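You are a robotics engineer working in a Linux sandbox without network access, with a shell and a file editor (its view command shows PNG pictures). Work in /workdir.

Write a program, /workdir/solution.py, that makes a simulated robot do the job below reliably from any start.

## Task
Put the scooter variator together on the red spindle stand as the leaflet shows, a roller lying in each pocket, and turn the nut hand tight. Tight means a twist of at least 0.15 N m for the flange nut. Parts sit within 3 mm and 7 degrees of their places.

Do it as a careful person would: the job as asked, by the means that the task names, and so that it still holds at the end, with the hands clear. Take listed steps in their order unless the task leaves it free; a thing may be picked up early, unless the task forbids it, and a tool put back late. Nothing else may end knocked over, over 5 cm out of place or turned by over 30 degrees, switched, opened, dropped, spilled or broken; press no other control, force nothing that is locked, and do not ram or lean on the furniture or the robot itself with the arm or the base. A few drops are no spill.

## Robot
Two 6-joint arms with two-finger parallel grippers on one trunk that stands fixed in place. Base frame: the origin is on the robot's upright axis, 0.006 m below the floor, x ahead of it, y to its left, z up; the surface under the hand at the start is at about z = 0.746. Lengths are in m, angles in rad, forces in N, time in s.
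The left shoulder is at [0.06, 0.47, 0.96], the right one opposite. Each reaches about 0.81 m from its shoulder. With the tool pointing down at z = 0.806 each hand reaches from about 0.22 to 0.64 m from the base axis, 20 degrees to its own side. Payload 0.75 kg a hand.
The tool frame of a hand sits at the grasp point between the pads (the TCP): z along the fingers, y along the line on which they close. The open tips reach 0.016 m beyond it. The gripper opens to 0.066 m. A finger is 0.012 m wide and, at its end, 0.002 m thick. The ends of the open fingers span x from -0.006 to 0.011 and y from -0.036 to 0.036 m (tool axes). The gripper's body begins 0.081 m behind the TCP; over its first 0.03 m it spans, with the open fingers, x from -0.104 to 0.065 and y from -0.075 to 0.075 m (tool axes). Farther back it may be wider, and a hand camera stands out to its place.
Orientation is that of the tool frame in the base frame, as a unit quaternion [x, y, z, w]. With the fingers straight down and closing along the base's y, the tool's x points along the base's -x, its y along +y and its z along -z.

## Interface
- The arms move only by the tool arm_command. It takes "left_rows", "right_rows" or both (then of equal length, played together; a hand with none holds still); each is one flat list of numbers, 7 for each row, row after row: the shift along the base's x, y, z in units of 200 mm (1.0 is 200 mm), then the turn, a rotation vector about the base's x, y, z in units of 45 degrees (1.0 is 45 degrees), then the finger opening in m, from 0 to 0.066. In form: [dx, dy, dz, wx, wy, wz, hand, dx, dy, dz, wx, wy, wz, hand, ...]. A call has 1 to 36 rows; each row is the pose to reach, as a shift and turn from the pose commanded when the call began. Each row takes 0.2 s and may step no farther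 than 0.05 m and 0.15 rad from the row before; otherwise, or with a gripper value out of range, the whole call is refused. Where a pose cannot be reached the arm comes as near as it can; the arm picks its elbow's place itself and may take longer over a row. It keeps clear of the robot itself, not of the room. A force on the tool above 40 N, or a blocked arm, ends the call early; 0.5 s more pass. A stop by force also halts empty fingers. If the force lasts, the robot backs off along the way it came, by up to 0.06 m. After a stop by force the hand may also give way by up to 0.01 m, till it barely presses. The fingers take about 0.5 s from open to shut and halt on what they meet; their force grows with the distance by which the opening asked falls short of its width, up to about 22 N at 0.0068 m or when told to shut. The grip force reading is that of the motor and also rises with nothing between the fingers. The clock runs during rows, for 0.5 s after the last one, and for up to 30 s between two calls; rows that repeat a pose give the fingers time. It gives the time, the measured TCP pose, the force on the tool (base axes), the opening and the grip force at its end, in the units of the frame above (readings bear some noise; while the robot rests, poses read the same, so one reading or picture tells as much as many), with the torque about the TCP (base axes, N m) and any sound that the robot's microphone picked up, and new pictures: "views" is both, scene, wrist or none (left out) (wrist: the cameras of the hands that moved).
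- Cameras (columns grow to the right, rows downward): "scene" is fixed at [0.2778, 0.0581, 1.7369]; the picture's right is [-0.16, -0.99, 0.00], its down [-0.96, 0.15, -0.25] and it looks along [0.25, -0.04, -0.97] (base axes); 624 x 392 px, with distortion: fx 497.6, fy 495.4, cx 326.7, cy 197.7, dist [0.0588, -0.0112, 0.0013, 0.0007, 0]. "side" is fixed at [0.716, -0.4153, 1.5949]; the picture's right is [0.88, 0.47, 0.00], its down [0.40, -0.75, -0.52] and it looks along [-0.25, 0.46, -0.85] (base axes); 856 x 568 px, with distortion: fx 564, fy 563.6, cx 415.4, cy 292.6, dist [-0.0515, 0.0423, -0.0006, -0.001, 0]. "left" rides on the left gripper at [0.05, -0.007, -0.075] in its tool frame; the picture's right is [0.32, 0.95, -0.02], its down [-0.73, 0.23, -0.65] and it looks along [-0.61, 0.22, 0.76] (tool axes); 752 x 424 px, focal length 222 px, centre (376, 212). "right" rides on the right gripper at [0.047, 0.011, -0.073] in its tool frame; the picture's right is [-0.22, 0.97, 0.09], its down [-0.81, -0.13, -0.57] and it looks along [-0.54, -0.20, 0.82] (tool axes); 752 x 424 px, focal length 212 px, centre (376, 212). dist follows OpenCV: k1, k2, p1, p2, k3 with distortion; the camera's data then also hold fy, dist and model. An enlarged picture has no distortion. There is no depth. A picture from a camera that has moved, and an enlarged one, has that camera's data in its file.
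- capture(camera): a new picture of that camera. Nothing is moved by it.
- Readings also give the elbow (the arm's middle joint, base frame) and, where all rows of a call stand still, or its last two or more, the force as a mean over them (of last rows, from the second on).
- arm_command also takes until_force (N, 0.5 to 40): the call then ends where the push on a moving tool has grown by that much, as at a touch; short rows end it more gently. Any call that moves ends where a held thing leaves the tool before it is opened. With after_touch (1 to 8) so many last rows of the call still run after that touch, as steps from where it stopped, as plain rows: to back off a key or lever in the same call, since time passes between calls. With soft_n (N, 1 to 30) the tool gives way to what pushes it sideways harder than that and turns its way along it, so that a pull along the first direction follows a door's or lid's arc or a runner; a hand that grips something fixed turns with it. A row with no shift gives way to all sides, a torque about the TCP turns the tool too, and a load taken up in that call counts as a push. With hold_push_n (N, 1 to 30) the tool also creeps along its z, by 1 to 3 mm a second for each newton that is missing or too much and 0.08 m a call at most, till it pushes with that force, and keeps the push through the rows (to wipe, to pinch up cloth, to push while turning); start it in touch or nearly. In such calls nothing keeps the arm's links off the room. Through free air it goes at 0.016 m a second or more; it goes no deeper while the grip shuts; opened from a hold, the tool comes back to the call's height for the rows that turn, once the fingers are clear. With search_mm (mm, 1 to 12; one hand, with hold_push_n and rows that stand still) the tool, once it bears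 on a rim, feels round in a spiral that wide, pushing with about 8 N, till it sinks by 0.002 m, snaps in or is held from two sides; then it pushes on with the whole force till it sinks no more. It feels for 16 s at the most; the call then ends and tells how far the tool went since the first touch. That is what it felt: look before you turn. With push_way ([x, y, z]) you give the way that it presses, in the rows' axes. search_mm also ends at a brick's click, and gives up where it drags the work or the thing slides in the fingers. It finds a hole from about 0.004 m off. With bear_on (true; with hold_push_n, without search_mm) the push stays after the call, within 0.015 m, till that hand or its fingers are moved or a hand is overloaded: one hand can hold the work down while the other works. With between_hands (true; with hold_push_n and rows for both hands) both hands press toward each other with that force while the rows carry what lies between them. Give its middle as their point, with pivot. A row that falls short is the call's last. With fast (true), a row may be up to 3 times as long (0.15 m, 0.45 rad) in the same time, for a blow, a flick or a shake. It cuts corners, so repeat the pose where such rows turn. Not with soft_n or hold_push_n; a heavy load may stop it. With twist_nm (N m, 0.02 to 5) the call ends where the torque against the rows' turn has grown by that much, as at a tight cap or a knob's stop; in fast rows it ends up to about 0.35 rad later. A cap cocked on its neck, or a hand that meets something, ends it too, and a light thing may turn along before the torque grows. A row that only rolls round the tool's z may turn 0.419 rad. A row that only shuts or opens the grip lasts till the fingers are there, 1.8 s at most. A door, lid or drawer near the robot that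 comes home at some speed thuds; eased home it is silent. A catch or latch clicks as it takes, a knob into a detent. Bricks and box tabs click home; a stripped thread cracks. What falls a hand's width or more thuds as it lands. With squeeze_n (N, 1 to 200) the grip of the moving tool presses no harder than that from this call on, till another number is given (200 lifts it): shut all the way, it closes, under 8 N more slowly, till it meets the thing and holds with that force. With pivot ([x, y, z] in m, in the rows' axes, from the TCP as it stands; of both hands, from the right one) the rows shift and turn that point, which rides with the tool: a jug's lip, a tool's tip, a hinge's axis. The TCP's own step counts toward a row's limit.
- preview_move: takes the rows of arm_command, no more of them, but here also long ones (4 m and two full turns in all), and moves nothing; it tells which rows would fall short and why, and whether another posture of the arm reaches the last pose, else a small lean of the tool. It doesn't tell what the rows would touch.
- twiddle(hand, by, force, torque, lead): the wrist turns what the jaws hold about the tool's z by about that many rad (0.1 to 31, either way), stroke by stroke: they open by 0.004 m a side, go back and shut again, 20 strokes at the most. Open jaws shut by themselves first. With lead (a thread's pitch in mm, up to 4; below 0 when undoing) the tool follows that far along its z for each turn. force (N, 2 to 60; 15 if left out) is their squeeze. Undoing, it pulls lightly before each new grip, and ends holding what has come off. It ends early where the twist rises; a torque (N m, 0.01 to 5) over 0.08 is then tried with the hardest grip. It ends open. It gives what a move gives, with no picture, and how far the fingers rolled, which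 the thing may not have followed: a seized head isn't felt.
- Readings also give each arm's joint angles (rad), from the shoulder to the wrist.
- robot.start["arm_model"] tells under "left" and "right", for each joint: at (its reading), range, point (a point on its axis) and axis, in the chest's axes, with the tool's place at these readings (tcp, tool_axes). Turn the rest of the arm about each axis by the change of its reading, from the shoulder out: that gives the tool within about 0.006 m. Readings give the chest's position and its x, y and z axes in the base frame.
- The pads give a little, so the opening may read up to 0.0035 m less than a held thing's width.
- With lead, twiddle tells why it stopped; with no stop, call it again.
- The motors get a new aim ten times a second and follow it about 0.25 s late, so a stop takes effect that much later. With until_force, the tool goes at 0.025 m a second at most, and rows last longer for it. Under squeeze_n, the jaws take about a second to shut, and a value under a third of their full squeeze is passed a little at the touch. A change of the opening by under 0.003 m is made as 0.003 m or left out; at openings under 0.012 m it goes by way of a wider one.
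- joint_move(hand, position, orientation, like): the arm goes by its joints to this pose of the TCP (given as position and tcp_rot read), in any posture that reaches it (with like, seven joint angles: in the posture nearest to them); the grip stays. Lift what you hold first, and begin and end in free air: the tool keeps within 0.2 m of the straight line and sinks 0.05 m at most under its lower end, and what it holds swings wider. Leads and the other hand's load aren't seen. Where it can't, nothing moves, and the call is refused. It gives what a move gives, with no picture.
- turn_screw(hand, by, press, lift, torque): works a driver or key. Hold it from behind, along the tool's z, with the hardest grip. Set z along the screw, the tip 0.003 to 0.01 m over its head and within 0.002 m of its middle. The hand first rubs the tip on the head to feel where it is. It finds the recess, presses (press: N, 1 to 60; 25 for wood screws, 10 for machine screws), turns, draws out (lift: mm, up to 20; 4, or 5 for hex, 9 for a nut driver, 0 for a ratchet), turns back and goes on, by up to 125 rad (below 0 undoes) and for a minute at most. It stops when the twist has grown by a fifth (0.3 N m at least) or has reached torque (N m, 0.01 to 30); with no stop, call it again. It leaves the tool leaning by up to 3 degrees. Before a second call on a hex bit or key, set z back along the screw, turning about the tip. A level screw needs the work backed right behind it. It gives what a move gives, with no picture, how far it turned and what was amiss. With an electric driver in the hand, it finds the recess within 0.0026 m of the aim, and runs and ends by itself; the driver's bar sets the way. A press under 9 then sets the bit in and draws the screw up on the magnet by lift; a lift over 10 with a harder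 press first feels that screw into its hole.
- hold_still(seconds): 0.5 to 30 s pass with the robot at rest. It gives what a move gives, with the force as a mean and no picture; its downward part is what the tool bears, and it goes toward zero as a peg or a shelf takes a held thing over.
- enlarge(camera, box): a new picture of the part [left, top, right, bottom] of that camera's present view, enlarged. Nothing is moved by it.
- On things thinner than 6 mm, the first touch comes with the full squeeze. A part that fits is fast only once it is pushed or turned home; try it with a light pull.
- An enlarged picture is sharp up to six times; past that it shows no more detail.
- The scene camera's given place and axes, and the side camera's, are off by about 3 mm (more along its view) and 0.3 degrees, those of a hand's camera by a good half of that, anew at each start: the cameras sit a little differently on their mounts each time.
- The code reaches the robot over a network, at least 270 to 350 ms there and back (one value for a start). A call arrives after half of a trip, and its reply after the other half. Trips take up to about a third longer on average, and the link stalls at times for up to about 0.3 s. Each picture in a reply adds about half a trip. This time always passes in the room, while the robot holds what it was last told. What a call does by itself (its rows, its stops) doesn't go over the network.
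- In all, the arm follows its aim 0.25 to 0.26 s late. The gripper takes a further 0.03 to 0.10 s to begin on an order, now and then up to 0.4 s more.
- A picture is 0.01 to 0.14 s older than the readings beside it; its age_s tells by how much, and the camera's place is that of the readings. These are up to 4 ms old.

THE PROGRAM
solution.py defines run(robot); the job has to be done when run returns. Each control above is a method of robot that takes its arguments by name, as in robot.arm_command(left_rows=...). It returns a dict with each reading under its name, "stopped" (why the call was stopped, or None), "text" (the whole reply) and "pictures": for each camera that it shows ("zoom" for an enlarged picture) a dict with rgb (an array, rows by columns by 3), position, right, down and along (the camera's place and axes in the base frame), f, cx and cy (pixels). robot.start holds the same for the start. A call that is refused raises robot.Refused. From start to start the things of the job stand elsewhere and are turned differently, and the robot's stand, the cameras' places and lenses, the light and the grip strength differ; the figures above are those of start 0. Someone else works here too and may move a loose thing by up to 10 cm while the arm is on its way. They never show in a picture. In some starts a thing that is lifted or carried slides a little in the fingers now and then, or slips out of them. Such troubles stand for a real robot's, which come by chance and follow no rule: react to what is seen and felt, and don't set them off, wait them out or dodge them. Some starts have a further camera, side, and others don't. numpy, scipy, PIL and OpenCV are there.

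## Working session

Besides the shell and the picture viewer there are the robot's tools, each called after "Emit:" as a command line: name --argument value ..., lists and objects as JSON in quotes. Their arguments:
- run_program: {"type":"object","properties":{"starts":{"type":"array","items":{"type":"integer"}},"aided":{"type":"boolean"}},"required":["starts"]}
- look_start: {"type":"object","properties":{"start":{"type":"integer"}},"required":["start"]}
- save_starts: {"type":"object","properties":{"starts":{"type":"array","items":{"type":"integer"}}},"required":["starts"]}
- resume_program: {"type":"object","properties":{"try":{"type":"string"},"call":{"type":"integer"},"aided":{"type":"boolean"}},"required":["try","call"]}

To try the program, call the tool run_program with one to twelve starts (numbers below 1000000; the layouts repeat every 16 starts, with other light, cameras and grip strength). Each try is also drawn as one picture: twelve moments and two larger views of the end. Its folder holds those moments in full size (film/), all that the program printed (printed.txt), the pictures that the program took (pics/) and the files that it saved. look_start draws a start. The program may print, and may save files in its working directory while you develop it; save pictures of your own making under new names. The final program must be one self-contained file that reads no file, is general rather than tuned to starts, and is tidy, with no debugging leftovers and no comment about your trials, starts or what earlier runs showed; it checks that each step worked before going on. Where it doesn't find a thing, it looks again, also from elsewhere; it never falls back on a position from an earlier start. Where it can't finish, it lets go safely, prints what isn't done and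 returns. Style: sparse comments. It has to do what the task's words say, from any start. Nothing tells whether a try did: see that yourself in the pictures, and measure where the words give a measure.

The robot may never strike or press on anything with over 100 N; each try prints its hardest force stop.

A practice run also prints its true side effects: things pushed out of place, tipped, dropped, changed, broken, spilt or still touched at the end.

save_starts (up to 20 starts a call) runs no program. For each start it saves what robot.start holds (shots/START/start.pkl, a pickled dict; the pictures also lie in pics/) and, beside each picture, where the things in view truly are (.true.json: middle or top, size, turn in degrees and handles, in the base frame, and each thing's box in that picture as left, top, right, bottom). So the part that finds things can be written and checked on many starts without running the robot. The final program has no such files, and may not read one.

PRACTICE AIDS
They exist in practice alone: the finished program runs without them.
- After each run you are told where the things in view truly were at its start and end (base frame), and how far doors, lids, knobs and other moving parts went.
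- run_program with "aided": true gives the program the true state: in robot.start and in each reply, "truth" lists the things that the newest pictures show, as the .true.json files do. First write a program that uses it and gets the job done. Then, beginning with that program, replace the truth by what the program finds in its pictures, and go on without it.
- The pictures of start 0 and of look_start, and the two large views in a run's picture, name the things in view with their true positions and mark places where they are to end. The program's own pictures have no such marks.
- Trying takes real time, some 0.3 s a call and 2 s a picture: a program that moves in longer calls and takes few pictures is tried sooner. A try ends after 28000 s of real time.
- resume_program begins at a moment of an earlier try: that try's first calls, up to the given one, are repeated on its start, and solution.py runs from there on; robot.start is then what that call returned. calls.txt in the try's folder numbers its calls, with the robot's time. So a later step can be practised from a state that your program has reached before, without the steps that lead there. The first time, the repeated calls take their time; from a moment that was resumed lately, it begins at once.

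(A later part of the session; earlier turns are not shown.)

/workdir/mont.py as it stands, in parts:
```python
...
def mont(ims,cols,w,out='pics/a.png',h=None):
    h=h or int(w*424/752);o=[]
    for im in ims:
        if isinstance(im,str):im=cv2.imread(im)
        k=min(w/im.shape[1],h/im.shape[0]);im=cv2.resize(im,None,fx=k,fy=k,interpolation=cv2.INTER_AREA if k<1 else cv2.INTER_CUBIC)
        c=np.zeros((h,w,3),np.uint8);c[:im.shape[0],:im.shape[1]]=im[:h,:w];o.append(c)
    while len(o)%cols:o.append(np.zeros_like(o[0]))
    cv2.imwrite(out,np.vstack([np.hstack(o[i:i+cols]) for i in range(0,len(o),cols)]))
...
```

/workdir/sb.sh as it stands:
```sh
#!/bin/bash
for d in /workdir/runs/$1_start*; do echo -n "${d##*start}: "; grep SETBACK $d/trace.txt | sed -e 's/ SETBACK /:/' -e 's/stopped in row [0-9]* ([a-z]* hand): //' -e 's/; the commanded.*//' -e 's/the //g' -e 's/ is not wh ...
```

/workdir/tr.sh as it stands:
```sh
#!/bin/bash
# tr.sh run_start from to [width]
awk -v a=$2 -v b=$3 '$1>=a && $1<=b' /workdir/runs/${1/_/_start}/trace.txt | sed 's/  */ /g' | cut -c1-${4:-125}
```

Emit:
run_program --starts '[168,170,176,180,181,182,183,185,187,188,189,191]'

```text
start 168: the program ran to its end; ended at 1297 s after 725 calls; force stops 0; side effects: none; picture: runs/037_start168/film.png
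truly, at the start (base frame, m): spindle stand middle [0.501, 0.046, 0.782], turned 2.0 degrees; drive boss middle [0.482, 0.164, 0.762], turned -121.0 degrees; sliding sheave middle [0.443, 0.29, 0.768], turned 100.0 degrees; blue roller middle [0.432, -0.11, 0.754], turned -106.0 degrees; blue roller middle [0.43, -0.157, 0.754], turned 105.0 degrees; blue roller middle [0.481, -0.114, 0.754], turned 73.0 degrees; blue roller middle [0.442, -0.188, 0.754], turned 73.0 degrees; blue roller middle [0.512, -0.126, 0.755], turned 86.0 degrees; blue roller middle [0.52, -0.169, 0.754], turned 88.0 degrees; ramp plate middle [0.611, 0.345, 0.752], turned -97.0 degrees; slide piece middle [0.472, -0.263, 0.753], turned -143.0 degrees; slide piece middle [0.421, -0.24, 0.753], turned -164.0 degrees; slide piece middle [0.525, -0.23, 0.753], turned 19.0 degrees; spacer middle [0.549, 0.244, 0.749], turned -123.0 degrees; flange nut middle [0.547, 0.204, 0.75], turned -80.0 degrees; roller board middle [0.46, -0.189, 0.741], turned -94.0 degrees
truly, at the end (base frame, m): spindle stand middle [0.498, 0.043, 0.782], turned 5.0 degrees; drive boss middle [0.498, 0.043, 0.778], turned -137.0 degrees; sliding sheave middle [0.498, 0.043, 0.784], turned 99.0 degrees; blue roller middle [0.493, 0.068, 0.782], turned -81.0 degrees; blue roller middle [0.517, 0.059, 0.782], turned 39.0 degrees; blue roller middle [0.478, 0.027, 0.782], turned 39.0 degrees; blue roller middle [0.501, 0.018, 0.782], turned 99.0 degrees; blue roller middle [0.521, 0.034, 0.782], turned -21.0 degrees; blue roller middle [0.474, 0.052, 0.782], turned 159.0 degrees; ramp plate middle [0.498, 0.043, 0.8], turned -142.0 degrees; slide piece middle [0.473, 0.074, 0.794], turned 128.0 degrees; slide piece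 middle [0.483, 0.006, 0.794], turned -111.0 degrees; slide piece middle [0.537, 0.049, 0.794], turned 8.0 degrees; spacer middle [0.498, 0.043, 0.812], turned -152.0 degrees; flange nut middle [0.498, 0.043, 0.822], turned 22.0 degrees; yellow cloth middle [0.419, -0.497, 0.758], its own corners [[0.511, -0.555, 0.743], [0.488, -0.477, 0.737], [0.468, -0.398, 0.736], [0.341, -0.573, 0.736]], 24% lying open
The variator is together, its nut is tight and the stand is back in its place.
calls 725 sim 1296 real 2215 cpu 104 0 setbacks

start 170: the program ran to its end; ended at 1739 s after 944 calls; force stops 0; side effects: none; picture: runs/037_start170/film.png
truly, at the start (base frame, m): spindle stand middle [0.539, 0.017, 0.786], turned -84.0 degrees; drive boss middle [0.569, 0.146, 0.766], turned 126.0 degrees; sliding sheave middle [0.446, 0.359, 0.764], turned -123.0 degrees; blue roller middle [0.461, -0.154, 0.759], turned -93.0 degrees; blue roller middle [0.442, -0.188, 0.759], turned -83.0 degrees; blue roller middle [0.491, -0.132, 0.759], turned -83.0 degrees; blue roller middle [0.495, -0.179, 0.759], turned -90.0 degrees; blue roller middle [0.549, -0.135, 0.759], turned -104.0 degrees; blue roller middle [0.531, -0.209, 0.759], turned -87.0 degrees; ramp plate middle [0.653, 0.341, 0.753], turned 136.0 degrees; slide piece middle [0.555, -0.3, 0.758], turned -35.0 degrees; slide piece middle [0.431, -0.281, 0.758], turned -144.0 degrees; slide piece middle [0.439, -0.227, 0.758], turned 92.0 degrees; spacer middle [0.583, 0.224, 0.753], turned 132.0 degrees; flange nut middle [0.641, 0.174, 0.755], turned 74.0 degrees; roller board middle [0.506, -0.205, 0.746], turned -95.0 degrees
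truly, at the end (base frame, m): spindle stand middle [0.549, 0.033, 0.786], turned -67.0 degrees; drive boss middle [0.549, 0.033, 0.782], turned 103.0 degrees; sliding sheave middle [0.549, 0.033, 0.788], turned -142.0 degrees; blue roller middle [0.546, 0.057, 0.786], turned -82.0 degrees; blue roller middle [0.552, 0.009, 0.786], turned -82.0 degrees; blue roller middle [0.568, 0.048, 0.786], turned -142.0 degrees; blue roller middle [0.53, 0.018, 0.786], turned -142.0 degrees; blue roller middle [0.526, 0.042, 0.786], turned -22.0 degrees; blue roller middle [0.572, 0.024, 0.786], turned -22.0 degrees; ramp plate middle [0.549, 0.033, 0.803], turned 97.0 degrees; slide piece middle [0.587, 0.038, 0.798], turned 7.0 degrees; slide piece middle [0.534, -0.003, 0.798], turned -112.0 degrees; slide piece middle [0.525, 0.064, 0.798], turned 127.0 degrees; spacer middle [0.549, 0.033, 0.815], turned 55.0 degrees; flange nut middle [0.549, 0.033, 0.825], turned -19.0 degrees; roller board middle [0.506, -0.205, 0.746], turned -95.0 degrees
The variator is together, its nut is tight and the stand is back in its place.
calls 944 sim 1739 real 3215 cpu 256 4 setbacks

start 176: the program ran to its end; ended at 1494 s after 781 calls; force stops 0; side effects: none; picture: runs/037_start176/film.png
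truly, at the start (base frame, m): spindle stand middle [0.554, -0.003, 0.791], turned 8.0 degrees; drive boss middle [0.444, 0.138, 0.773], turned -46.0 degrees; sliding sheave middle [0.422, 0.268, 0.776], turned 57.0 degrees; blue roller middle [0.458, -0.163, 0.764], turned 92.0 degrees; blue roller middle [0.472, -0.254, 0.764], turned -107.0 degrees; blue roller middle [0.516, -0.163, 0.764], turned -102.0 degrees; blue roller middle [0.524, -0.216, 0.764], turned 99.0 degrees; blue roller middle [0.585, -0.164, 0.764], turned 91.0 degrees; blue roller middle [0.578, -0.218, 0.764], turned 70.0 degrees; ramp plate middle [0.658, 0.276, 0.76], turned 92.0 degrees; slide piece middle [0.576, -0.279, 0.763], turned 116.0 degrees; slide piece middle [0.435, -0.24, 0.763], turned -12.0 degrees; slide piece middle [0.504, -0.299, 0.763], turned 100.0 degrees; spacer middle [0.65, 0.152, 0.76], turned 145.0 degrees; flange nut middle [0.508, 0.1, 0.761], turned 154.0 degrees; roller board middle [0.522, -0.25, 0.752], turned -94.0 degrees
truly, at the end (base frame, m): spindle stand middle [0.547, 0.006, 0.791], turned 22.0 degrees; drive boss middle [0.548, 0.006, 0.787], turned -57.0 degrees; sliding sheave middle [0.547, 0.006, 0.793], turned 42.0 degrees; blue roller middle [0.542, 0.03, 0.791], turned 102.0 degrees; blue roller middle [0.529, -0.01, 0.791], turned -138.0 degrees; blue roller middle [0.552, -0.018, 0.791], turned -78.0 degrees; blue roller middle [0.565, 0.023, 0.791], turned 42.0 degrees; blue roller middle [0.524, 0.013, 0.791], turned 162.0 degrees; blue roller middle [0.57, -0.001, 0.791], turned -18.0 degrees; ramp plate middle [0.547, 0.007, 0.808], turned 42.0 degrees; slide piece middle [0.573, -0.022, 0.803], turned -47.0 degrees; slide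 piece middle [0.559, 0.043, 0.803], turned 73.0 degrees; slide piece middle [0.51, -0.001, 0.803], turned -168.0 degrees; spacer middle [0.547, 0.006, 0.82], turned 125.0 degrees; flange nut middle [0.547, 0.006, 0.83], turned 156.0 degrees; yellow cloth middle [0.435, -0.547, 0.769], its own corners [[0.524, -0.609, 0.753], [0.505, -0.53, 0.748], [0.488, -0.45, 0.746], [0.354, -0.62, 0.747]], 24% lying open
The variator is together, its nut is tight and the stand is back in its place.
calls 781 sim 1494 real 2692 cpu 194 0 setbacks

start 180: the program ran to its end; ended at 1504 s after 779 calls; force stops 0; side effects: none; picture: runs/037_start180/film.png
truly, at the start (base frame, m): spindle stand middle [0.462, -0.038, 0.79], turned -104.0 degrees; drive boss middle [0.519, 0.041, 0.756], turned 158.0 degrees; sliding sheave middle [0.43, 0.259, 0.769], turned 16.0 degrees; blue roller middle [0.458, -0.179, 0.764], turned -101.0 degrees; blue roller middle [0.438, -0.254, 0.764], turned -79.0 degrees; blue roller middle [0.478, -0.205, 0.764], turned -90.0 degrees; blue roller middle [0.474, -0.262, 0.764], turned -87.0 degrees; blue roller middle [0.542, -0.185, 0.764], turned -90.0 degrees; blue roller middle [0.53, -0.273, 0.764], turned -106.0 degrees; ramp plate middle [0.698, 0.215, 0.762], turned 90.0 degrees; slide piece middle [0.566, -0.268, 0.763], turned 102.0 degrees; slide piece middle [0.411, -0.209, 0.763], turned 118.0 degrees; slide piece middle [0.406, -0.259, 0.763], turned 7.0 degrees; spacer middle [0.488, 0.155, 0.76], turned -28.0 degrees; flange nut middle [0.465, 0.097, 0.761], turned 143.0 degrees; roller board middle [0.49, -0.251, 0.751], turned -93.0 degrees
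truly, at the end (base frame, m): spindle stand middle [0.453, -0.032, 0.79], turned -113.0 degrees; drive boss middle [0.453, -0.032, 0.786], turned -49.0 degrees; sliding sheave middle [0.453, -0.033, 0.792], turned -43.0 degrees; blue roller middle [0.458, -0.009, 0.789], turned -103.0 degrees; blue roller middle [0.448, -0.056, 0.789], turned -103.0 degrees; blue roller middle [0.476, -0.025, 0.789], turned -162.0 degrees; blue roller middle [0.436, -0.016, 0.79], turned -43.0 degrees; blue roller middle [0.431, -0.04, 0.789], turned -162.0 degrees; blue roller middle [0.471, -0.048, 0.79], turned -43.0 degrees; ramp plate middle [0.453, -0.032, 0.807], turned 77.0 degrees; slide piece middle [0.49, -0.041, 0.801], turned -14.0 degrees; slide piece middle [0.427, -0.06, 0.801], turned -132.0 degrees; slide piece middle [0.442, 0.003, 0.801], turned 108.0 degrees; spacer middle [0.453, -0.032, 0.818], turned -51.0 degrees; flange nut middle [0.453, -0.032, 0.828], turned -167.0 degrees; yellow cloth middle [0.391, -0.566, 0.769], its own corners [[0.477, -0.632, 0.753], [0.462, -0.553, 0.747], [0.45, -0.472, 0.746], [0.307, -0.634, 0.747]], 24% lying open
The variator is together, its nut is tight and the stand is back in its place.
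calls 779 sim 1504 real 2747 cpu 220 0 setbacks

start 181: the program ran to its end; ended at 1631 s after 872 calls; force stops 0; side effects: none; picture: runs/037_start181/film.png
truly, at the start (base frame, m): spindle stand middle [0.543, 0.04, 0.79], turned 179.0 degrees; drive boss middle [0.599, 0.202, 0.771], turned -170.0 degrees; sliding sheave middle [0.467, 0.365, 0.77], turned 178.0 degrees; blue roller middle [0.449, -0.11, 0.762], turned -136.0 degrees; blue roller middle [0.434, -0.182, 0.763], turned -114.0 degrees; blue roller middle [0.482, -0.154, 0.762], turned 55.0 degrees; blue roller middle [0.467, -0.199, 0.762], turned 73.0 degrees; blue roller middle [0.537, -0.167, 0.762], turned 71.0 degrees; blue roller middle [0.532, -0.253, 0.762], turned 74.0 degrees; ramp plate middle [0.683, 0.316, 0.762], turned -146.0 degrees; slide piece middle [0.448, -0.242, 0.762], turned 88.0 degrees; slide piece middle [0.573, -0.197, 0.762], turned -127.0 degrees; slide piece middle [0.553, -0.284, 0.762], turned 50.0 degrees; spacer middle [0.618, 0.157, 0.759], turned 138.0 degrees; flange nut middle [0.548, 0.217, 0.76], turned 144.0 degrees; roller board middle [0.478, -0.213, 0.75], turned -114.0 degrees
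truly, at the end (base frame, m): spindle stand middle [0.544, 0.041, 0.79], turned -174.0 degrees; drive boss middle [0.544, 0.041, 0.786], turned 158.0 degrees; sliding sheave middle [0.544, 0.041, 0.791], turned 158.0 degrees; blue roller middle [0.54, 0.065, 0.789], turned -82.0 degrees; blue roller middle [0.548, 0.017, 0.789], turned -82.0 degrees; blue roller middle [0.563, 0.057, 0.789], turned -142.0 degrees; blue roller middle [0.525, 0.026, 0.789], turned 38.0 degrees; blue roller middle [0.521, 0.05, 0.789], turned 158.0 degrees; blue roller middle [0.566, 0.032, 0.789], turned -22.0 degrees; ramp plate middle [0.544, 0.041, 0.807], turned 157.0 degrees; slide piece middle [0.559, 0.077, 0.801], turned 68.0 degrees; slide piece middle [0.567, 0.011, 0.801], turned -52.0 degrees; slide piece middle [0.506, 0.036, 0.801], turned -172.0 degrees; spacer middle [0.544, 0.041, 0.819], turned 114.0 degrees; flange nut middle [0.544, 0.041, 0.828], turned 110.0 degrees; yellow cloth middle [0.411, -0.495, 0.767], its own corners [[0.497, -0.561, 0.752], [0.482, -0.482, 0.746], [0.469, -0.401, 0.745], [0.327, -0.563, 0.745]], 24% lying open
The variator is together, its nut is tight and the stand is back in its place.
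calls 872 sim 1631 real 2924 cpu 192 1 setbacks

start 182: the program ran to its end; ended at 1608 s after 822 calls; force stops 0; side effects: none; picture: runs/037_start182/film.png
truly, at the start (base frame, m): spindle stand middle [0.53, -0.048, 0.791], turned 96.0 degrees; drive boss middle [0.645, 0.033, 0.772], turned -63.0 degrees; sliding sheave middle [0.504, 0.244, 0.777], turned 108.0 degrees; blue roller middle [0.46, -0.237, 0.764], turned 101.0 degrees; blue roller middle [0.461, -0.297, 0.764], turned 99.0 degrees; blue roller middle [0.501, -0.241, 0.764], turned 91.0 degrees; blue roller middle [0.501, -0.29, 0.764], turned 97.0 degrees; blue roller middle [0.585, -0.247, 0.764], turned 93.0 degrees; blue roller middle [0.555, -0.312, 0.764], turned 106.0 degrees; ramp plate middle [0.718, 0.216, 0.762], turned 175.0 degrees; slide piece middle [0.431, -0.302, 0.763], turned 123.0 degrees; slide piece middle [0.641, -0.269, 0.753], turned 23.0 degrees; slide piece middle [0.513, -0.404, 0.763], turned -32.0 degrees; spacer middle [0.609, 0.241, 0.76], turned -151.0 degrees; flange nut middle [0.631, 0.101, 0.761], turned 112.0 degrees; sheave board middle [0.589, 0.147, 0.751], turned -103.0 degrees
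truly, at the end (base frame, m): spindle stand middle [0.531, -0.051, 0.791], turned 94.0 degrees; drive boss middle [0.531, -0.051, 0.786], turned -160.0 degrees; sliding sheave middle [0.531, -0.051, 0.792], turned 70.0 degrees; blue roller middle [0.539, -0.029, 0.79], turned 70.0 degrees; blue roller middle [0.555, -0.047, 0.79], turned 10.0 degrees; blue roller middle [0.523, -0.073, 0.79], turned 70.0 degrees; blue roller middle [0.508, -0.056, 0.79], turned 10.0 degrees; blue roller middle [0.516, -0.033, 0.79], turned 131.0 degrees; blue roller middle [0.546, -0.07, 0.79], turned 131.0 degrees; ramp plate middle [0.531, -0.051, 0.807], turned 70.0 degrees; slide piece middle [0.503, -0.075, 0.802], turned -139.0 degrees; slide piece middle [0.525, -0.015, 0.802], turned 100.0 degrees; slide piece middle [0.566, -0.063, 0.802], turned -20.0 degrees; spacer middle [0.531, -0.051, 0.819], turned 165.0 degrees; flange nut middle [0.531, -0.051, 0.828], turned -97.0 degrees; roller board middle [0.522, -0.321, 0.752], turned -89.0 degrees
The variator is together, its nut is tight and the stand is back in its place.
calls 822 sim 1608 real 3103 cpu 225 0 setbacks

start 183: the program ran to its end; ended at 1549 s after 830 calls; force stops 0; side effects: none; picture: runs/037_start183/film.png
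truly, at the start (base frame, m): spindle stand middle [0.492, 0.101, 0.787], turned 122.0 degrees; drive boss middle [0.507, 0.369, 0.767], turned 63.0 degrees; sliding sheave middle [0.367, 0.389, 0.767], turned 58.0 degrees; blue roller middle [0.474, -0.046, 0.759], turned 94.0 degrees; blue roller middle [0.467, -0.102, 0.759], turned 79.0 degrees; blue roller middle [0.495, -0.078, 0.759], turned 86.0 degrees; blue roller middle [0.513, -0.119, 0.759], turned 94.0 degrees; blue roller middle [0.556, -0.04, 0.759], turned 102.0 degrees; blue roller middle [0.554, -0.095, 0.759], turned 102.0 degrees; ramp plate middle [0.626, 0.407, 0.757], turned -87.0 degrees; slide piece middle [0.517, -0.21, 0.758], turned 113.0 degrees; slide piece middle [0.491, -0.164, 0.758], turned 99.0 degrees; slide piece middle [0.468, -0.237, 0.748], turned -167.0 degrees; spacer middle [0.557, 0.325, 0.755], turned 57.0 degrees; flange nut middle [0.492, 0.287, 0.756], turned 151.0 degrees; roller board middle [0.514, -0.128, 0.747], turned -86.0 degrees
truly, at the end (base frame, m): spindle stand middle [0.491, 0.094, 0.787], turned 133.0 degrees; drive boss middle [0.491, 0.094, 0.782], turned 27.0 degrees; sliding sheave middle [0.491, 0.094, 0.788], turned 37.0 degrees; blue roller middle [0.471, 0.079, 0.786], turned 37.0 degrees; blue roller middle [0.493, 0.07, 0.786], turned 97.0 degrees; blue roller middle [0.488, 0.118, 0.786], turned 97.0 degrees; blue roller middle [0.468, 0.104, 0.786], turned 157.0 degrees; blue roller middle [0.513, 0.085, 0.786], turned 157.0 degrees; blue roller middle [0.51, 0.109, 0.786], turned 37.0 degrees; ramp plate middle [0.491, 0.094, 0.803], turned -84.0 degrees; slide piece middle [0.506, 0.129, 0.798], turned 67.0 degrees; slide piece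 middle [0.514, 0.063, 0.798], turned -53.0 degrees; slide piece middle [0.452, 0.089, 0.798], turned -173.0 degrees; spacer middle [0.491, 0.094, 0.815], turned 20.0 degrees; flange nut middle [0.491, 0.094, 0.825], turned 35.0 degrees; yellow cloth middle [0.481, -0.43, 0.764], its own corners [[0.578, -0.479, 0.748], [0.548, -0.404, 0.743], [0.521, -0.327, 0.741], [0.41, -0.512, 0.742]], 24% lying open
The variator is together, its nut is tight and the stand is back in its place.
calls 830 sim 1548 real 2777 cpu 170 2 setbacks

start 185: the program ran to its end; ended at 1505 s after 797 calls; force stops 0; side effects: none; picture: runs/037_start185/film.png
truly, at the start (base frame, m): spindle stand middle [0.539, 0.053, 0.797], turned 157.0 degrees; drive boss middle [0.655, 0.166, 0.776], turned 28.0 degrees; sliding sheave middle [0.515, 0.378, 0.782], turned -107.0 degrees; blue roller middle [0.463, -0.063, 0.768], turned -104.0 degrees; blue roller middle [0.449, -0.119, 0.768], turned -104.0 degrees; blue roller middle [0.506, -0.088, 0.768], turned 78.0 degrees; blue roller middle [0.496, -0.131, 0.768], turned -104.0 degrees; blue roller middle [0.557, -0.086, 0.768], turned -104.0 degrees; blue roller middle [0.543, -0.143, 0.768], turned -104.0 degrees; ramp plate middle [0.674, 0.326, 0.766], turned -143.0 degrees; slide piece middle [0.563, -0.241, 0.767], turned -19.0 degrees; slide piece middle [0.479, -0.198, 0.767], turned -76.0 degrees; slide piece middle [0.522, -0.266, 0.757], turned -36.0 degrees; spacer middle [0.478, 0.247, 0.763], turned -22.0 degrees; flange nut middle [0.529, 0.193, 0.764], turned 161.0 degrees; roller board middle [0.493, -0.141, 0.755], turned -104.0 degrees
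truly, at the end (base frame, m): spindle stand middle [0.544, 0.063, 0.797], turned 161.0 degrees; drive boss middle [0.544, 0.063, 0.792], turned -21.0 degrees; sliding sheave middle [0.544, 0.063, 0.798], turned -169.0 degrees; blue roller middle [0.552, 0.087, 0.796], turned -109.0 degrees; blue roller middle [0.536, 0.04, 0.796], turned -109.0 degrees; blue roller middle [0.569, 0.068, 0.796], turned 11.0 degrees; blue roller middle [0.52, 0.058, 0.796], turned -169.0 degrees; blue roller middle [0.528, 0.082, 0.796], turned -49.0 degrees; blue roller middle [0.561, 0.044, 0.796], turned -49.0 degrees; ramp plate middle [0.544, 0.063, 0.814], turned -169.0 degrees; slide piece middle [0.582, 0.05, 0.809], turned -23.0 degrees; slide piece middle [0.514, 0.037, 0.809], turned -139.0 degrees; slide piece middle [0.537, 0.101, 0.809], turned 101.0 degrees; spacer middle [0.544, 0.063, 0.826], turned -60.0 degrees; flange nut middle [0.544, 0.063, 0.837], turned -78.0 degrees; yellow cloth middle [0.433, -0.453, 0.773], its own corners [[0.52, -0.519, 0.757], [0.504, -0.439, 0.751], [0.491, -0.358, 0.75], [0.35, -0.522, 0.751]], 24% lying open
The variator is together, its nut is tight and the stand is back in its place.
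calls 797 sim 1504 real 2743 cpu 192 1 setbacks

start 187: the program ran to its end; ended at 1550 s after 776 calls; force stops 0; side effects: none; picture: runs/037_start187/film.png
truly, at the start (base frame, m): spindle stand middle [0.444, -0.03, 0.79], turned -156.0 degrees; drive boss middle [0.451, 0.126, 0.772], turned 37.0 degrees; sliding sheave middle [0.407, 0.26, 0.777], turned 68.0 degrees; blue roller middle [0.425, -0.188, 0.764], turned -71.0 degrees; blue roller middle [0.441, -0.289, 0.764], turned -97.0 degrees; blue roller middle [0.468, -0.198, 0.764], turned -94.0 degrees; blue roller middle [0.472, -0.252, 0.764], turned -98.0 degrees; blue roller middle [0.53, -0.212, 0.764], turned -89.0 degrees; blue roller middle [0.542, -0.256, 0.764], turned -87.0 degrees; ramp plate middle [0.617, 0.321, 0.76], turned -67.0 degrees; slide piece middle [0.496, -0.33, 0.763], turned 64.0 degrees; slide piece middle [0.488, -0.306, 0.763], turned 120.0 degrees; slide piece middle [0.566, -0.296, 0.763], turned -102.0 degrees; spacer middle [0.523, 0.29, 0.76], turned 66.0 degrees; flange nut middle [0.627, 0.184, 0.761], turned 10.0 degrees; roller board middle [0.493, -0.269, 0.751], turned -87.0 degrees
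truly, at the end (base frame, m): spindle stand middle [0.451, -0.023, 0.79], turned -161.0 degrees; drive boss middle [0.451, -0.023, 0.786], turned 20.0 degrees; sliding sheave middle [0.45, -0.023, 0.792], turned 26.0 degrees; blue roller middle [0.472, -0.013, 0.789], turned -154.0 degrees; blue roller middle [0.47, -0.036, 0.789], turned 146.0 degrees; blue roller middle [0.429, -0.034, 0.789], turned -154.0 degrees; blue roller middle [0.452, 0.001, 0.789], turned -94.0 degrees; blue roller middle [0.449, -0.047, 0.789], turned -94.0 degrees; blue roller middle [0.43, -0.01, 0.789], turned -34.0 degrees; ramp plate middle [0.451, -0.023, 0.806], turned -95.0 degrees; slide piece middle [0.412, -0.02, 0.801], turned 176.0 degrees; slide piece middle [0.472, 0.008, 0.801], turned 56.0 degrees; slide piece middle [0.466, -0.057, 0.801], turned -64.0 degrees; spacer middle [0.451, -0.023, 0.818], turned 30.0 degrees; flange nut middle [0.451, -0.023, 0.828], turned -111.0 degrees; roller board middle [0.493, -0.269, 0.751], turned -87.0 degrees
The variator is together, its nut is tight and the stand is back in its place.
calls 776 sim 1550 real 2825 cpu 212 1 setbacks

start 188: the program ran to its end; ended at 1519 s after 779 calls; force stops 0; side effects: none; picture: runs/037_start188/film.png
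truly, at the start (base frame, m): spindle stand middle [0.504, 0.0, 0.777], turned -83.0 degrees; drive boss middle [0.427, 0.17, 0.758], turned -68.0 degrees; sliding sheave middle [0.498, 0.282, 0.763], turned -36.0 degrees; blue roller middle [0.448, -0.161, 0.75], turned 74.0 degrees; blue roller middle [0.459, -0.237, 0.75], turned 69.0 degrees; blue roller middle [0.499, -0.209, 0.75], turned 71.0 degrees; blue roller middle [0.508, -0.251, 0.75], turned 87.0 degrees; blue roller middle [0.562, -0.211, 0.75], turned 84.0 degrees; blue roller middle [0.547, -0.259, 0.75], turned -97.0 degrees; ramp plate middle [0.667, 0.283, 0.748], turned -87.0 degrees; slide piece middle [0.461, -0.326, 0.749], turned -42.0 degrees; slide piece middle [0.422, -0.331, 0.749], turned -111.0 degrees; slide piece middle [0.587, -0.242, 0.749], turned -179.0 degrees; spacer middle [0.454, 0.218, 0.745], turned -68.0 degrees; flange nut middle [0.55, 0.134, 0.746], turned 90.0 degrees; roller board middle [0.493, -0.263, 0.738], turned -97.0 degrees
truly, at the end (base frame, m): spindle stand middle [0.5, 0.003, 0.777], turned -75.0 degrees; drive boss middle [0.5, 0.003, 0.773], turned -81.0 degrees; sliding sheave middle [0.5, 0.003, 0.779], turned -86.0 degrees; blue roller middle [0.499, 0.028, 0.777], turned 94.0 degrees; blue roller middle [0.52, 0.017, 0.777], turned 34.0 degrees; blue roller middle [0.502, -0.021, 0.777], turned 94.0 degrees; blue roller middle [0.48, -0.011, 0.777], turned 34.0 degrees; blue roller middle [0.478, 0.014, 0.777], turned 154.0 degrees; blue roller middle [0.522, -0.008, 0.777], turned 154.0 degrees; ramp plate middle [0.5, 0.003, 0.794], turned -86.0 degrees; slide piece middle [0.517, 0.038, 0.789], turned 65.0 degrees; slide piece middle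 [0.461, 0.001, 0.789], turned -175.0 degrees; slide piece middle [0.521, -0.029, 0.789], turned -56.0 degrees; spacer middle [0.5, 0.003, 0.806], turned -93.0 degrees; flange nut middle [0.5, 0.003, 0.816], turned 104.0 degrees; yellow cloth middle [0.419, -0.539, 0.755], its own corners [[0.507, -0.602, 0.739], [0.489, -0.523, 0.733], [0.474, -0.443, 0.732], [0.337, -0.61, 0.733]], 24% lying open
The variator is together, its nut is tight and the stand is back in its place.
calls 779 sim 1519 real 2759 cpu 215 2 setbacks

start 189: the program ran to its end; ended at 1711 s after 884 calls; force stops 0; side effects: none; picture: runs/037_start189/film.png
truly, at the start (base frame, m): spindle stand middle [0.489, -0.088, 0.783], turned -55.0 degrees; drive boss middle [0.56, 0.122, 0.762], turned 76.0 degrees; sliding sheave middle [0.412, 0.183, 0.768], turned -153.0 degrees; blue roller middle [0.433, -0.246, 0.754], turned 88.0 degrees; blue roller middle [0.439, -0.294, 0.754], turned 94.0 degrees; blue roller middle [0.469, -0.242, 0.754], turned 111.0 degrees; blue roller middle [0.472, -0.297, 0.754], turned 92.0 degrees; blue roller middle [0.524, -0.234, 0.754], turned 82.0 degrees; blue roller middle [0.531, -0.284, 0.754], turned -90.0 degrees; ramp plate middle [0.561, 0.239, 0.753], turned -150.0 degrees; slide piece middle [0.507, -0.323, 0.753], turned -21.0 degrees; slide piece middle [0.407, -0.381, 0.753], turned 117.0 degrees; slide piece middle [0.408, -0.296, 0.753], turned -5.0 degrees; spacer middle [0.415, 0.052, 0.749], turned 118.0 degrees; flange nut middle [0.609, 0.081, 0.751], turned -44.0 degrees; roller board middle [0.493, -0.301, 0.741], turned -86.0 degrees
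truly, at the end (base frame, m): spindle stand middle [0.487, -0.088, 0.783], turned -57.0 degrees; drive boss middle [0.488, -0.088, 0.778], turned 35.0 degrees; sliding sheave middle [0.488, -0.088, 0.784], turned -167.0 degrees; blue roller middle [0.495, -0.064, 0.782], turned 73.0 degrees; blue roller middle [0.463, -0.093, 0.782], turned 13.0 degrees; blue roller middle [0.48, -0.112, 0.782], turned 73.0 degrees; blue roller middle [0.471, -0.069, 0.782], turned 133.0 degrees; blue roller middle [0.512, -0.082, 0.782], turned 13.0 degrees; blue roller middle [0.505, -0.106, 0.782], turned -47.0 degrees; ramp plate middle [0.488, -0.089, 0.8], turned -168.0 degrees; slide piece middle [0.525, -0.1, 0.794], turned -17.0 degrees; slide piece middle [0.459, -0.114, 0.794], turned -137.0 degrees; slide piece middle [0.479, -0.049, 0.794], turned 103.0 degrees; spacer middle [0.488, -0.088, 0.812], turned 105.0 degrees; flange nut middle [0.487, -0.088, 0.822], turned -61.0 degrees; roller board middle [0.493, -0.301, 0.741], turned -86.0 degrees
The variator is together, its nut is tight and the stand is back in its place.
calls 884 sim 1710 real 3205 cpu 230 0 setbacks

start 191: the program ran to its end; ended at 1855 s after 950 calls; force stops 0; side effects: none; picture: runs/037_start191/film.png
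truly, at the start (base frame, m): spindle stand middle [0.532, 0.127, 0.782], turned -56.0 degrees; drive boss middle [0.403, 0.271, 0.752], turned -103.0 degrees; sliding sheave middle [0.397, 0.412, 0.768], turned -91.0 degrees; blue roller middle [0.458, -0.059, 0.754], turned -75.0 degrees; blue roller middle [0.473, -0.115, 0.754], turned -75.0 degrees; blue roller middle [0.505, -0.046, 0.754], turned -75.0 degrees; blue roller middle [0.52, -0.103, 0.754], turned -75.0 degrees; blue roller middle [0.553, -0.033, 0.754], turned -75.0 degrees; blue roller middle [0.568, -0.09, 0.754], turned 105.0 degrees; ramp plate middle [0.536, 0.422, 0.753], turned -153.0 degrees; slide piece middle [0.668, -0.156, 0.744], turned 35.0 degrees; slide piece middle [0.58, -0.131, 0.753], turned -75.0 degrees; slide piece middle [0.479, -0.151, 0.753], turned -13.0 degrees; spacer middle [0.547, 0.3, 0.749], turned -164.0 degrees; flange nut middle [0.64, 0.35, 0.75], turned 37.0 degrees; sheave board middle [0.517, 0.371, 0.74], turned -68.0 degrees
truly, at the end (base frame, m): spindle stand middle [0.53, 0.123, 0.782], turned -53.0 degrees; drive boss middle [0.53, 0.123, 0.777], turned -142.0 degrees; sliding sheave middle [0.53, 0.122, 0.783], turned -147.0 degrees; blue roller middle [0.528, 0.147, 0.781], turned -87.0 degrees; blue roller middle [0.551, 0.135, 0.781], turned -147.0 degrees; blue roller middle [0.531, 0.098, 0.781], turned -87.0 degrees; blue roller middle [0.51, 0.109, 0.781], turned -147.0 degrees; blue roller middle [0.508, 0.133, 0.781], turned 153.0 degrees; blue roller middle [0.552, 0.111, 0.781], turned 153.0 degrees; ramp plate middle [0.53, 0.122, 0.798], turned -148.0 degrees; slide piece middle [0.568, 0.124, 0.793], turned 3.0 degrees; slide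 piece middle [0.512, 0.088, 0.793], turned -117.0 degrees; slide piece middle [0.51, 0.155, 0.793], turned 122.0 degrees; spacer middle [0.53, 0.122, 0.811], turned 156.0 degrees; flange nut middle [0.53, 0.123, 0.821], turned -77.0 degrees; yellow cloth middle [0.509, -0.405, 0.758], its own corners [[0.607, -0.452, 0.743], [0.575, -0.377, 0.737], [0.546, -0.301, 0.736], [0.44, -0.489, 0.736]], 24% lying open
The variator is together, its nut is tight and the stand is back in its place.
calls 950 sim 1855 real 3327 cpu 227 3 setbacks
```

```bash
cd /workdir && rm -rf /tmp/src_37 && cp -r src /tmp/src_37 && ./sb.sh 037; for d in runs/037_*; do echo "${d##*start}: plans $(ls $d/plan*.png | wc -l) blocked $(grep -c blocked $d/trace.txt) $(grep twists $d/trace.txt | tail -1 | cut -c1-90)"; done; python3 -c "import glob,mont;mont.mont(sorted(glob.glob('runs/037_*/plan*.png')),10,130,h=130)"
```

```text
168: 
170: 210:SLIP,231:SLIP,671:SLIP,729:spacer unseated,
176: 
180: 
181: 389:roller gone,
182: 
183: 194:SLIP,260:roller gone,
185: 218:SLIP,
187: 569:spacer gone,
188: 237:missed roller,521:SLIP,
189: 
191: 435:SLIP,454:SLIP,876:fingers do not get round nut,
168: plans 2 blocked 0 691 twists [0.15, 0.19, 0.23, 0.26, 0.29, 0.29, 0.36] 0.0179 0.0179
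170: plans 3 blocked 0 892 twists [0.1, 0.18, 0.16, 0.21, 0.22, 0.24, 0.32, 0.35] 0.0176 0.0172
176: plans 5 blocked 0 730 twists [0.18, 0.18, 0.24, 0.3, 0.34, 0.29] 0.0177 0.017
180: plans 2 blocked 0 748 twists [0.18, 0.25, 0.36, 0.31] 0.0168 0.0168
181: plans 3 blocked 0 821 twists [0.16, 0.18, 0.2, 0.27, 0.32, 0.37] 0.0175 0.0173
182: plans 4 blocked 0 769 twists [0.18, 0.18, 0.2, 0.26, 0.3, 0.28, 0.34] 0.0167 0.0167
183: plans 3 blocked 0 778 twists [0.18, 0.2, 0.24, 0.25, 0.33, 0.35] 0.0174 0.0174
185: plans 4 blocked 0 743 twists [0.16, 0.19, 0.22, 0.29, 0.38, 0.36] 0.018 0.0178
187: plans 2 blocked 0 744 twists [0.25, 0.3, 0.32, 0.43] 0.0172 0.0168
188: plans 2 blocked 0 746 twists [0.15, 0.19, 0.21, 0.29, 0.33, 0.4] 0.0174 0.0171
189: plans 4 blocked 0 832 twists [0.15, 0.21, 0.22, 0.25, 0.23, 0.41, 0.35] 0.018 0.0177
191: plans 4 blocked 0 897 twists [0.19, 0.26, 0.28, 0.29, 0.3] 0.019 0.0176
```

View /workdir/pics/a.png

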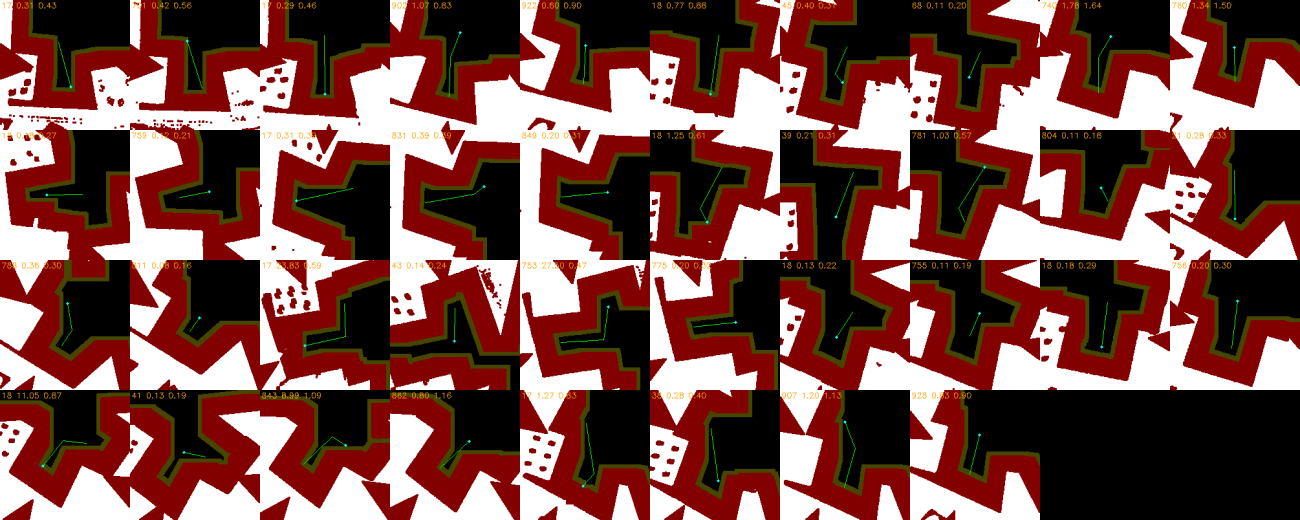

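```bash
cd /workdir && ./tr.sh 037_191 830 905 150 | grep -v cheapest; echo; ./tr.sh 037_170 705 765 150 | grep -v -E "cheapest|hold change"; ls shots | head -30; ls shots/1/pics 2>/dev/null
```

```text
831 locate nut 0.85 0.80 253 [308.7 -0.1 815.3] d [-0.1 0.3 0.5] [ 0. -0. -23.1]
838 shut 17.6 18.49 21.1 [ 0.1 -0.3 -0. ] [-3.5, 7.1, -1.2]
841 stroke 1.062 0.05012 [0.5, -1.5, -0.7]
845 locate nut 0.85 0.78 252 [308.9 0.1 814.1] d [ 0.7 0.2 -0. ] [ 0.1 -0.1 -24. ]
847 shut 17.6 18.49 21.2 [-0.1 -0.1 0. ] [-4.0, 6.4, 0.0]
850 stroke -0.02227 0.05001 [-1.4, 0.5, 1.7]
854 locate nut 0.84 0.74 235 [309.1 0. 813. ] d [ 0.7 0.2 -0.1] [ 0.1 -0. -23.2]
856 shut 17.6 18.49 21.1 [-0.3 -0.5 0.5] [-5.3, 10.7, -1.1]
858 > arm_command stopped in row 27 (left hand): the torque grew by the amount asked; the commanded pose is now the measured one
865 twists [0.2, 0.24, 0.22, 0.24, 0.25, 0.16, 0.19] 0.0189 0.0176
868 locate nut 0.84 0.71 219 [309. -0.1 812.3] d [-0.7 -2.2 -1.2] [ 0.2 -0.1 10.4]
876 SETBACK the fingers do not get round the nut
881 locate group 0.74 0.74 1310 [309.1 -0.6 732.4] d [ 0.1 -0.6 -0.2] [ 0. -0.1 -1.2]
881 locate nut 0.83 0.80 221 [309.2 -1.2 811. ] d [ 0.1 -0.6 -6.8] [ 0.3 -0.2 14.1]
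882 locate nut 0.81 0.61 221 [309.1 -0.9 812.1] d [-0. -0.3 -0.8] [-0.1 -0.2 0.2]
882 RESULT nut 0.8099 0.6093 [-0. -0.3 -0.8] 0.2401 44.23
882 ===== nut 1.2
884 recognise nut 0.80 0.69 201 [309.1 -0.8 811.9] 0.1063
884 locate nut 0.80 0.70 201 [309.1 -0.8 811.9] d [-0. 0.1 -0.3] [0.2 0.4 0. ]
884 grasp nut 0.04276 [ 1.1 0.8 1.1 -0. 1.2 0.2] True 0
887 locate nut 0.82 0.74 235 [309.1 -0.6 812.4] d [0.1 0.2 0.5] [-0. -0. 0.1]
887 grasp nut 0.07236 [ 1.1 0.8 1.1 -0. 1.2 0.2] True 0
890 shut 17.6 18.49 21.3 [ 0. -0.2 -0.4] [2.9, -6.0, 7.0]
892 > arm_command stopped in row 2 (left hand): the torque grew by the amount asked; the commanded pose is now the measured one
897 twists [0.19, 0.26, 0.28, 0.29, 0.3] 0.019 0.0176
902 locate group 0.75 0.74 1317 [309. -0.5 732.5] d [-0.2 0.1 0.1] [ 0. 0. -0.8]
902 locate nut 0.82 0.78 221 [309.3 -1.1 811. ] d [ 0.3 -0.6 -6.8] [ 0.2 -0.2 10.8]
903 locate nut 0.80 0.63 221 [309.1 -0.8 812.1] d [ 0.2 -0.3 -0.9] [-0.1 -0.2 0.1]
903 RESULT nut 0.8047 0.6311 [ 0.2 -0.3 -0.9] 0.1699 40.89

705 locate spacer 0.86 0.77 203 [301.2 -0.5 822.3] d [-0. 0. -0.] [ 0.3 0.2 -0. ]
706 locate group 0.73 0.69 781 [300.5 0.1 742.1] d [-0.3 0.1 -0.3] [ 0. -0.4 -0. ]
718 entry 6.3 [ 0.5 -0.8 -0.4 3.3 4.3 -2. ] [1.4, -4.0, -1.1]
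719 press 0.5559 [-0. -1. 2.2 -0.5 1.9 -4.8] [-0.7, 0.8, 7.1] 0.024
720 press 0 [ 0.1 -1.1 2. -1.2 -2. 0.7] [0.6, -0.8, 2.9] 0.024
721 press -3 [ 0.2 -1.3 1.5 -5.6 -1.8 -0.4] [-3.4, 5.8, 11.3] 0.024
722 press -6 [ 0.3 -1.4 1.1 -5.6 -1.8 -0.4] [-3.0, 4.9, 14.3] 0.024
728 locate group 0.73 0.70 1175 [301. -0. 742.4] d [ 0.5 -0.1 0.3] [ 0. -0.4 0.1]
728 locate spacer 0.74 0.68 221 [300.2 0.1 815.7] d [-0.8 0.1 -7.3] [ 5.9 3.6 -0.5]
729 locate spacer 0.82 0.67 222 [300.1 0. 815.2] d [-0.9 0. 1.9] [ 7.1 5.4 -0.1]
729 RESULT spacer 0.8195 0.6738 [-0.9 0. 1.9] 8.951 -0.07055
729 SETBACK the spacer does not sit in its place
734 locate group 0.73 0.70 1176 [300.9 0.3 742.4] d [-0.1 0.3 0.1] [ 0.1 -0.4 -0. ]
734 locate spacer 0.79 0.71 221 [300. 0.4 815.8] d [-0.9 0.2 -7.2] [ 7.3 5.1 -0.1]
735 locate spacer 0.83 0.66 222 [300. 0.3 815.3] d [-0.9 0. 1.9] [ 7.2 5.5 -0.3]
735 RESULT spacer 0.8273 0.6595 [-0.9 0. 1.9] 9.02 0.2898
735 ===== spacer 1.2
737 recognise spacer 0.80 0.68 230 [300.1 0.2 815.4] 8.806
737 locate spacer 0.81 0.69 229 [300.1 0.2 815.3] d [ 0.1 -0.1 0. ] [-0.2 -0.2 1.4]
737 grasp spacer 9.28 [ 1.1 0.9 0.9 0. 1.6 -0.1] True 0
740 locate spacer 0.81 0.68 231 [300.2 0.1 815.3] d [ 0.1 -0.1 -0.1] [-0.1 0.1 -2.2]
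740 grasp spacer 9 [1.1 0.9 0.9 0. 1.6 0.1] True 0
744 shut 24 25.03 25.8 [-0.6 0.7 -1. ] [1.8, -2.0, 3.7]
745 locate spacer 0.82 0.66 175 [299.9 -0.2 815. ] d [ 0.3 0.2 -0.3] [-0. 0.1 0. ]
746 locate group 0.78 0.72 616 [300.7 -0.1 741.9] d [-0.2 -0.4 -0.5] [ 0.2 -0.3 -0.1]
748 entry 6.3 [-0.4 -0.2 -1.5 4. -2.3 -4.1] [2.1, -0.8, -1.9]
749 press 0 [-0.5 -0.3 1. 2.3 -1.2 0.4] [2.0, -5.3, -0.7] 0.024
750 press -3 [-0.5 -0.4 -0.4 -2.6 -5.3 -1.4] [-2.7, 5.7, 9.5] 0.024
756 locate group 0.74 0.70 1178 [300.8 -0.1 742.3] d [0.1 0. 0.4] [-0. -0.4 0.1]
756 locate spacer 0.74 0.72 219 [300.3 0.3 814.7] d [-0.5 0.4 -8.2] [ 2.3 -0.9 -1.6]
757 locate spacer 0.83 0.61 217 [300.3 -0.3 812.9] d [-0.5 -0.2 -0.3] [-0.1 0.1 0.1]
757 RESULT spacer 0.829 0.6133 [-0.5 -0.2 -0.3] 0.1448 -1.487
757 ===== nut 1.483
760 recognise nut 0.87 0.77 277 [650.5 164.2 750.1] 0.189
760 locate nut 0.87 0.77 278 [650.5 164.2 750.1] d [ 1.9 -2. 0.3] [-0. -0.2 -1.1]
760 grasp nut 24 [ 0.5 1.1 0.8 -0.1 0.9 0.2] False 0
763 locate nut 0.84 0.73 279 [650.9 163.8 749.7] d [ 0.4 -0.4 -0.4] [ 0.1 0.1 -0. ]
763 grasp nut 24 [ 0.5 1.1 0.8 -0.1 0.9 0.2] False 0
0
1
10
100
1000
1001
1002
1003
11
12
13
14
15
16
18
2
20
3
32
36
4
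5
52
54321
6
7
777777
8
9
99999
000_left.json
000_left.png
000_left.true.json
000_right.json
000_right.png
000_right.true.json
000_scene.json
000_scene.png
000_scene.true.json
000_side.json
000_side.png
000_side.true.json
```

```bash
cd /workdir && for d in runs/02[235]_* runs/03[67]_*; do n=$(grep -c twists $d/trace.txt); if [ $n -gt 1 ]; then echo "$d"; grep -A2 twists $d/trace.txt | grep -v -E "locate|--" | cut -c1-110; fi; done; python3 - <<'E'
import cv2,mont
ims=[]
for s in list(range(16))+[54321,777777]:
    im=cv2.imread('shots/%d/pics/000_scene.png'%s);ims.append(im[:170,150:520])
mont.mont(ims,4,370,h=170)
E
```

```text
runs/037_start191
865 twists [0.2, 0.24, 0.22, 0.24, 0.25, 0.16, 0.19] 0.0189 0.0176
876 SETBACK the fingers do not get round the nut
897 twists [0.19, 0.26, 0.28, 0.29, 0.3] 0.019 0.0176
```

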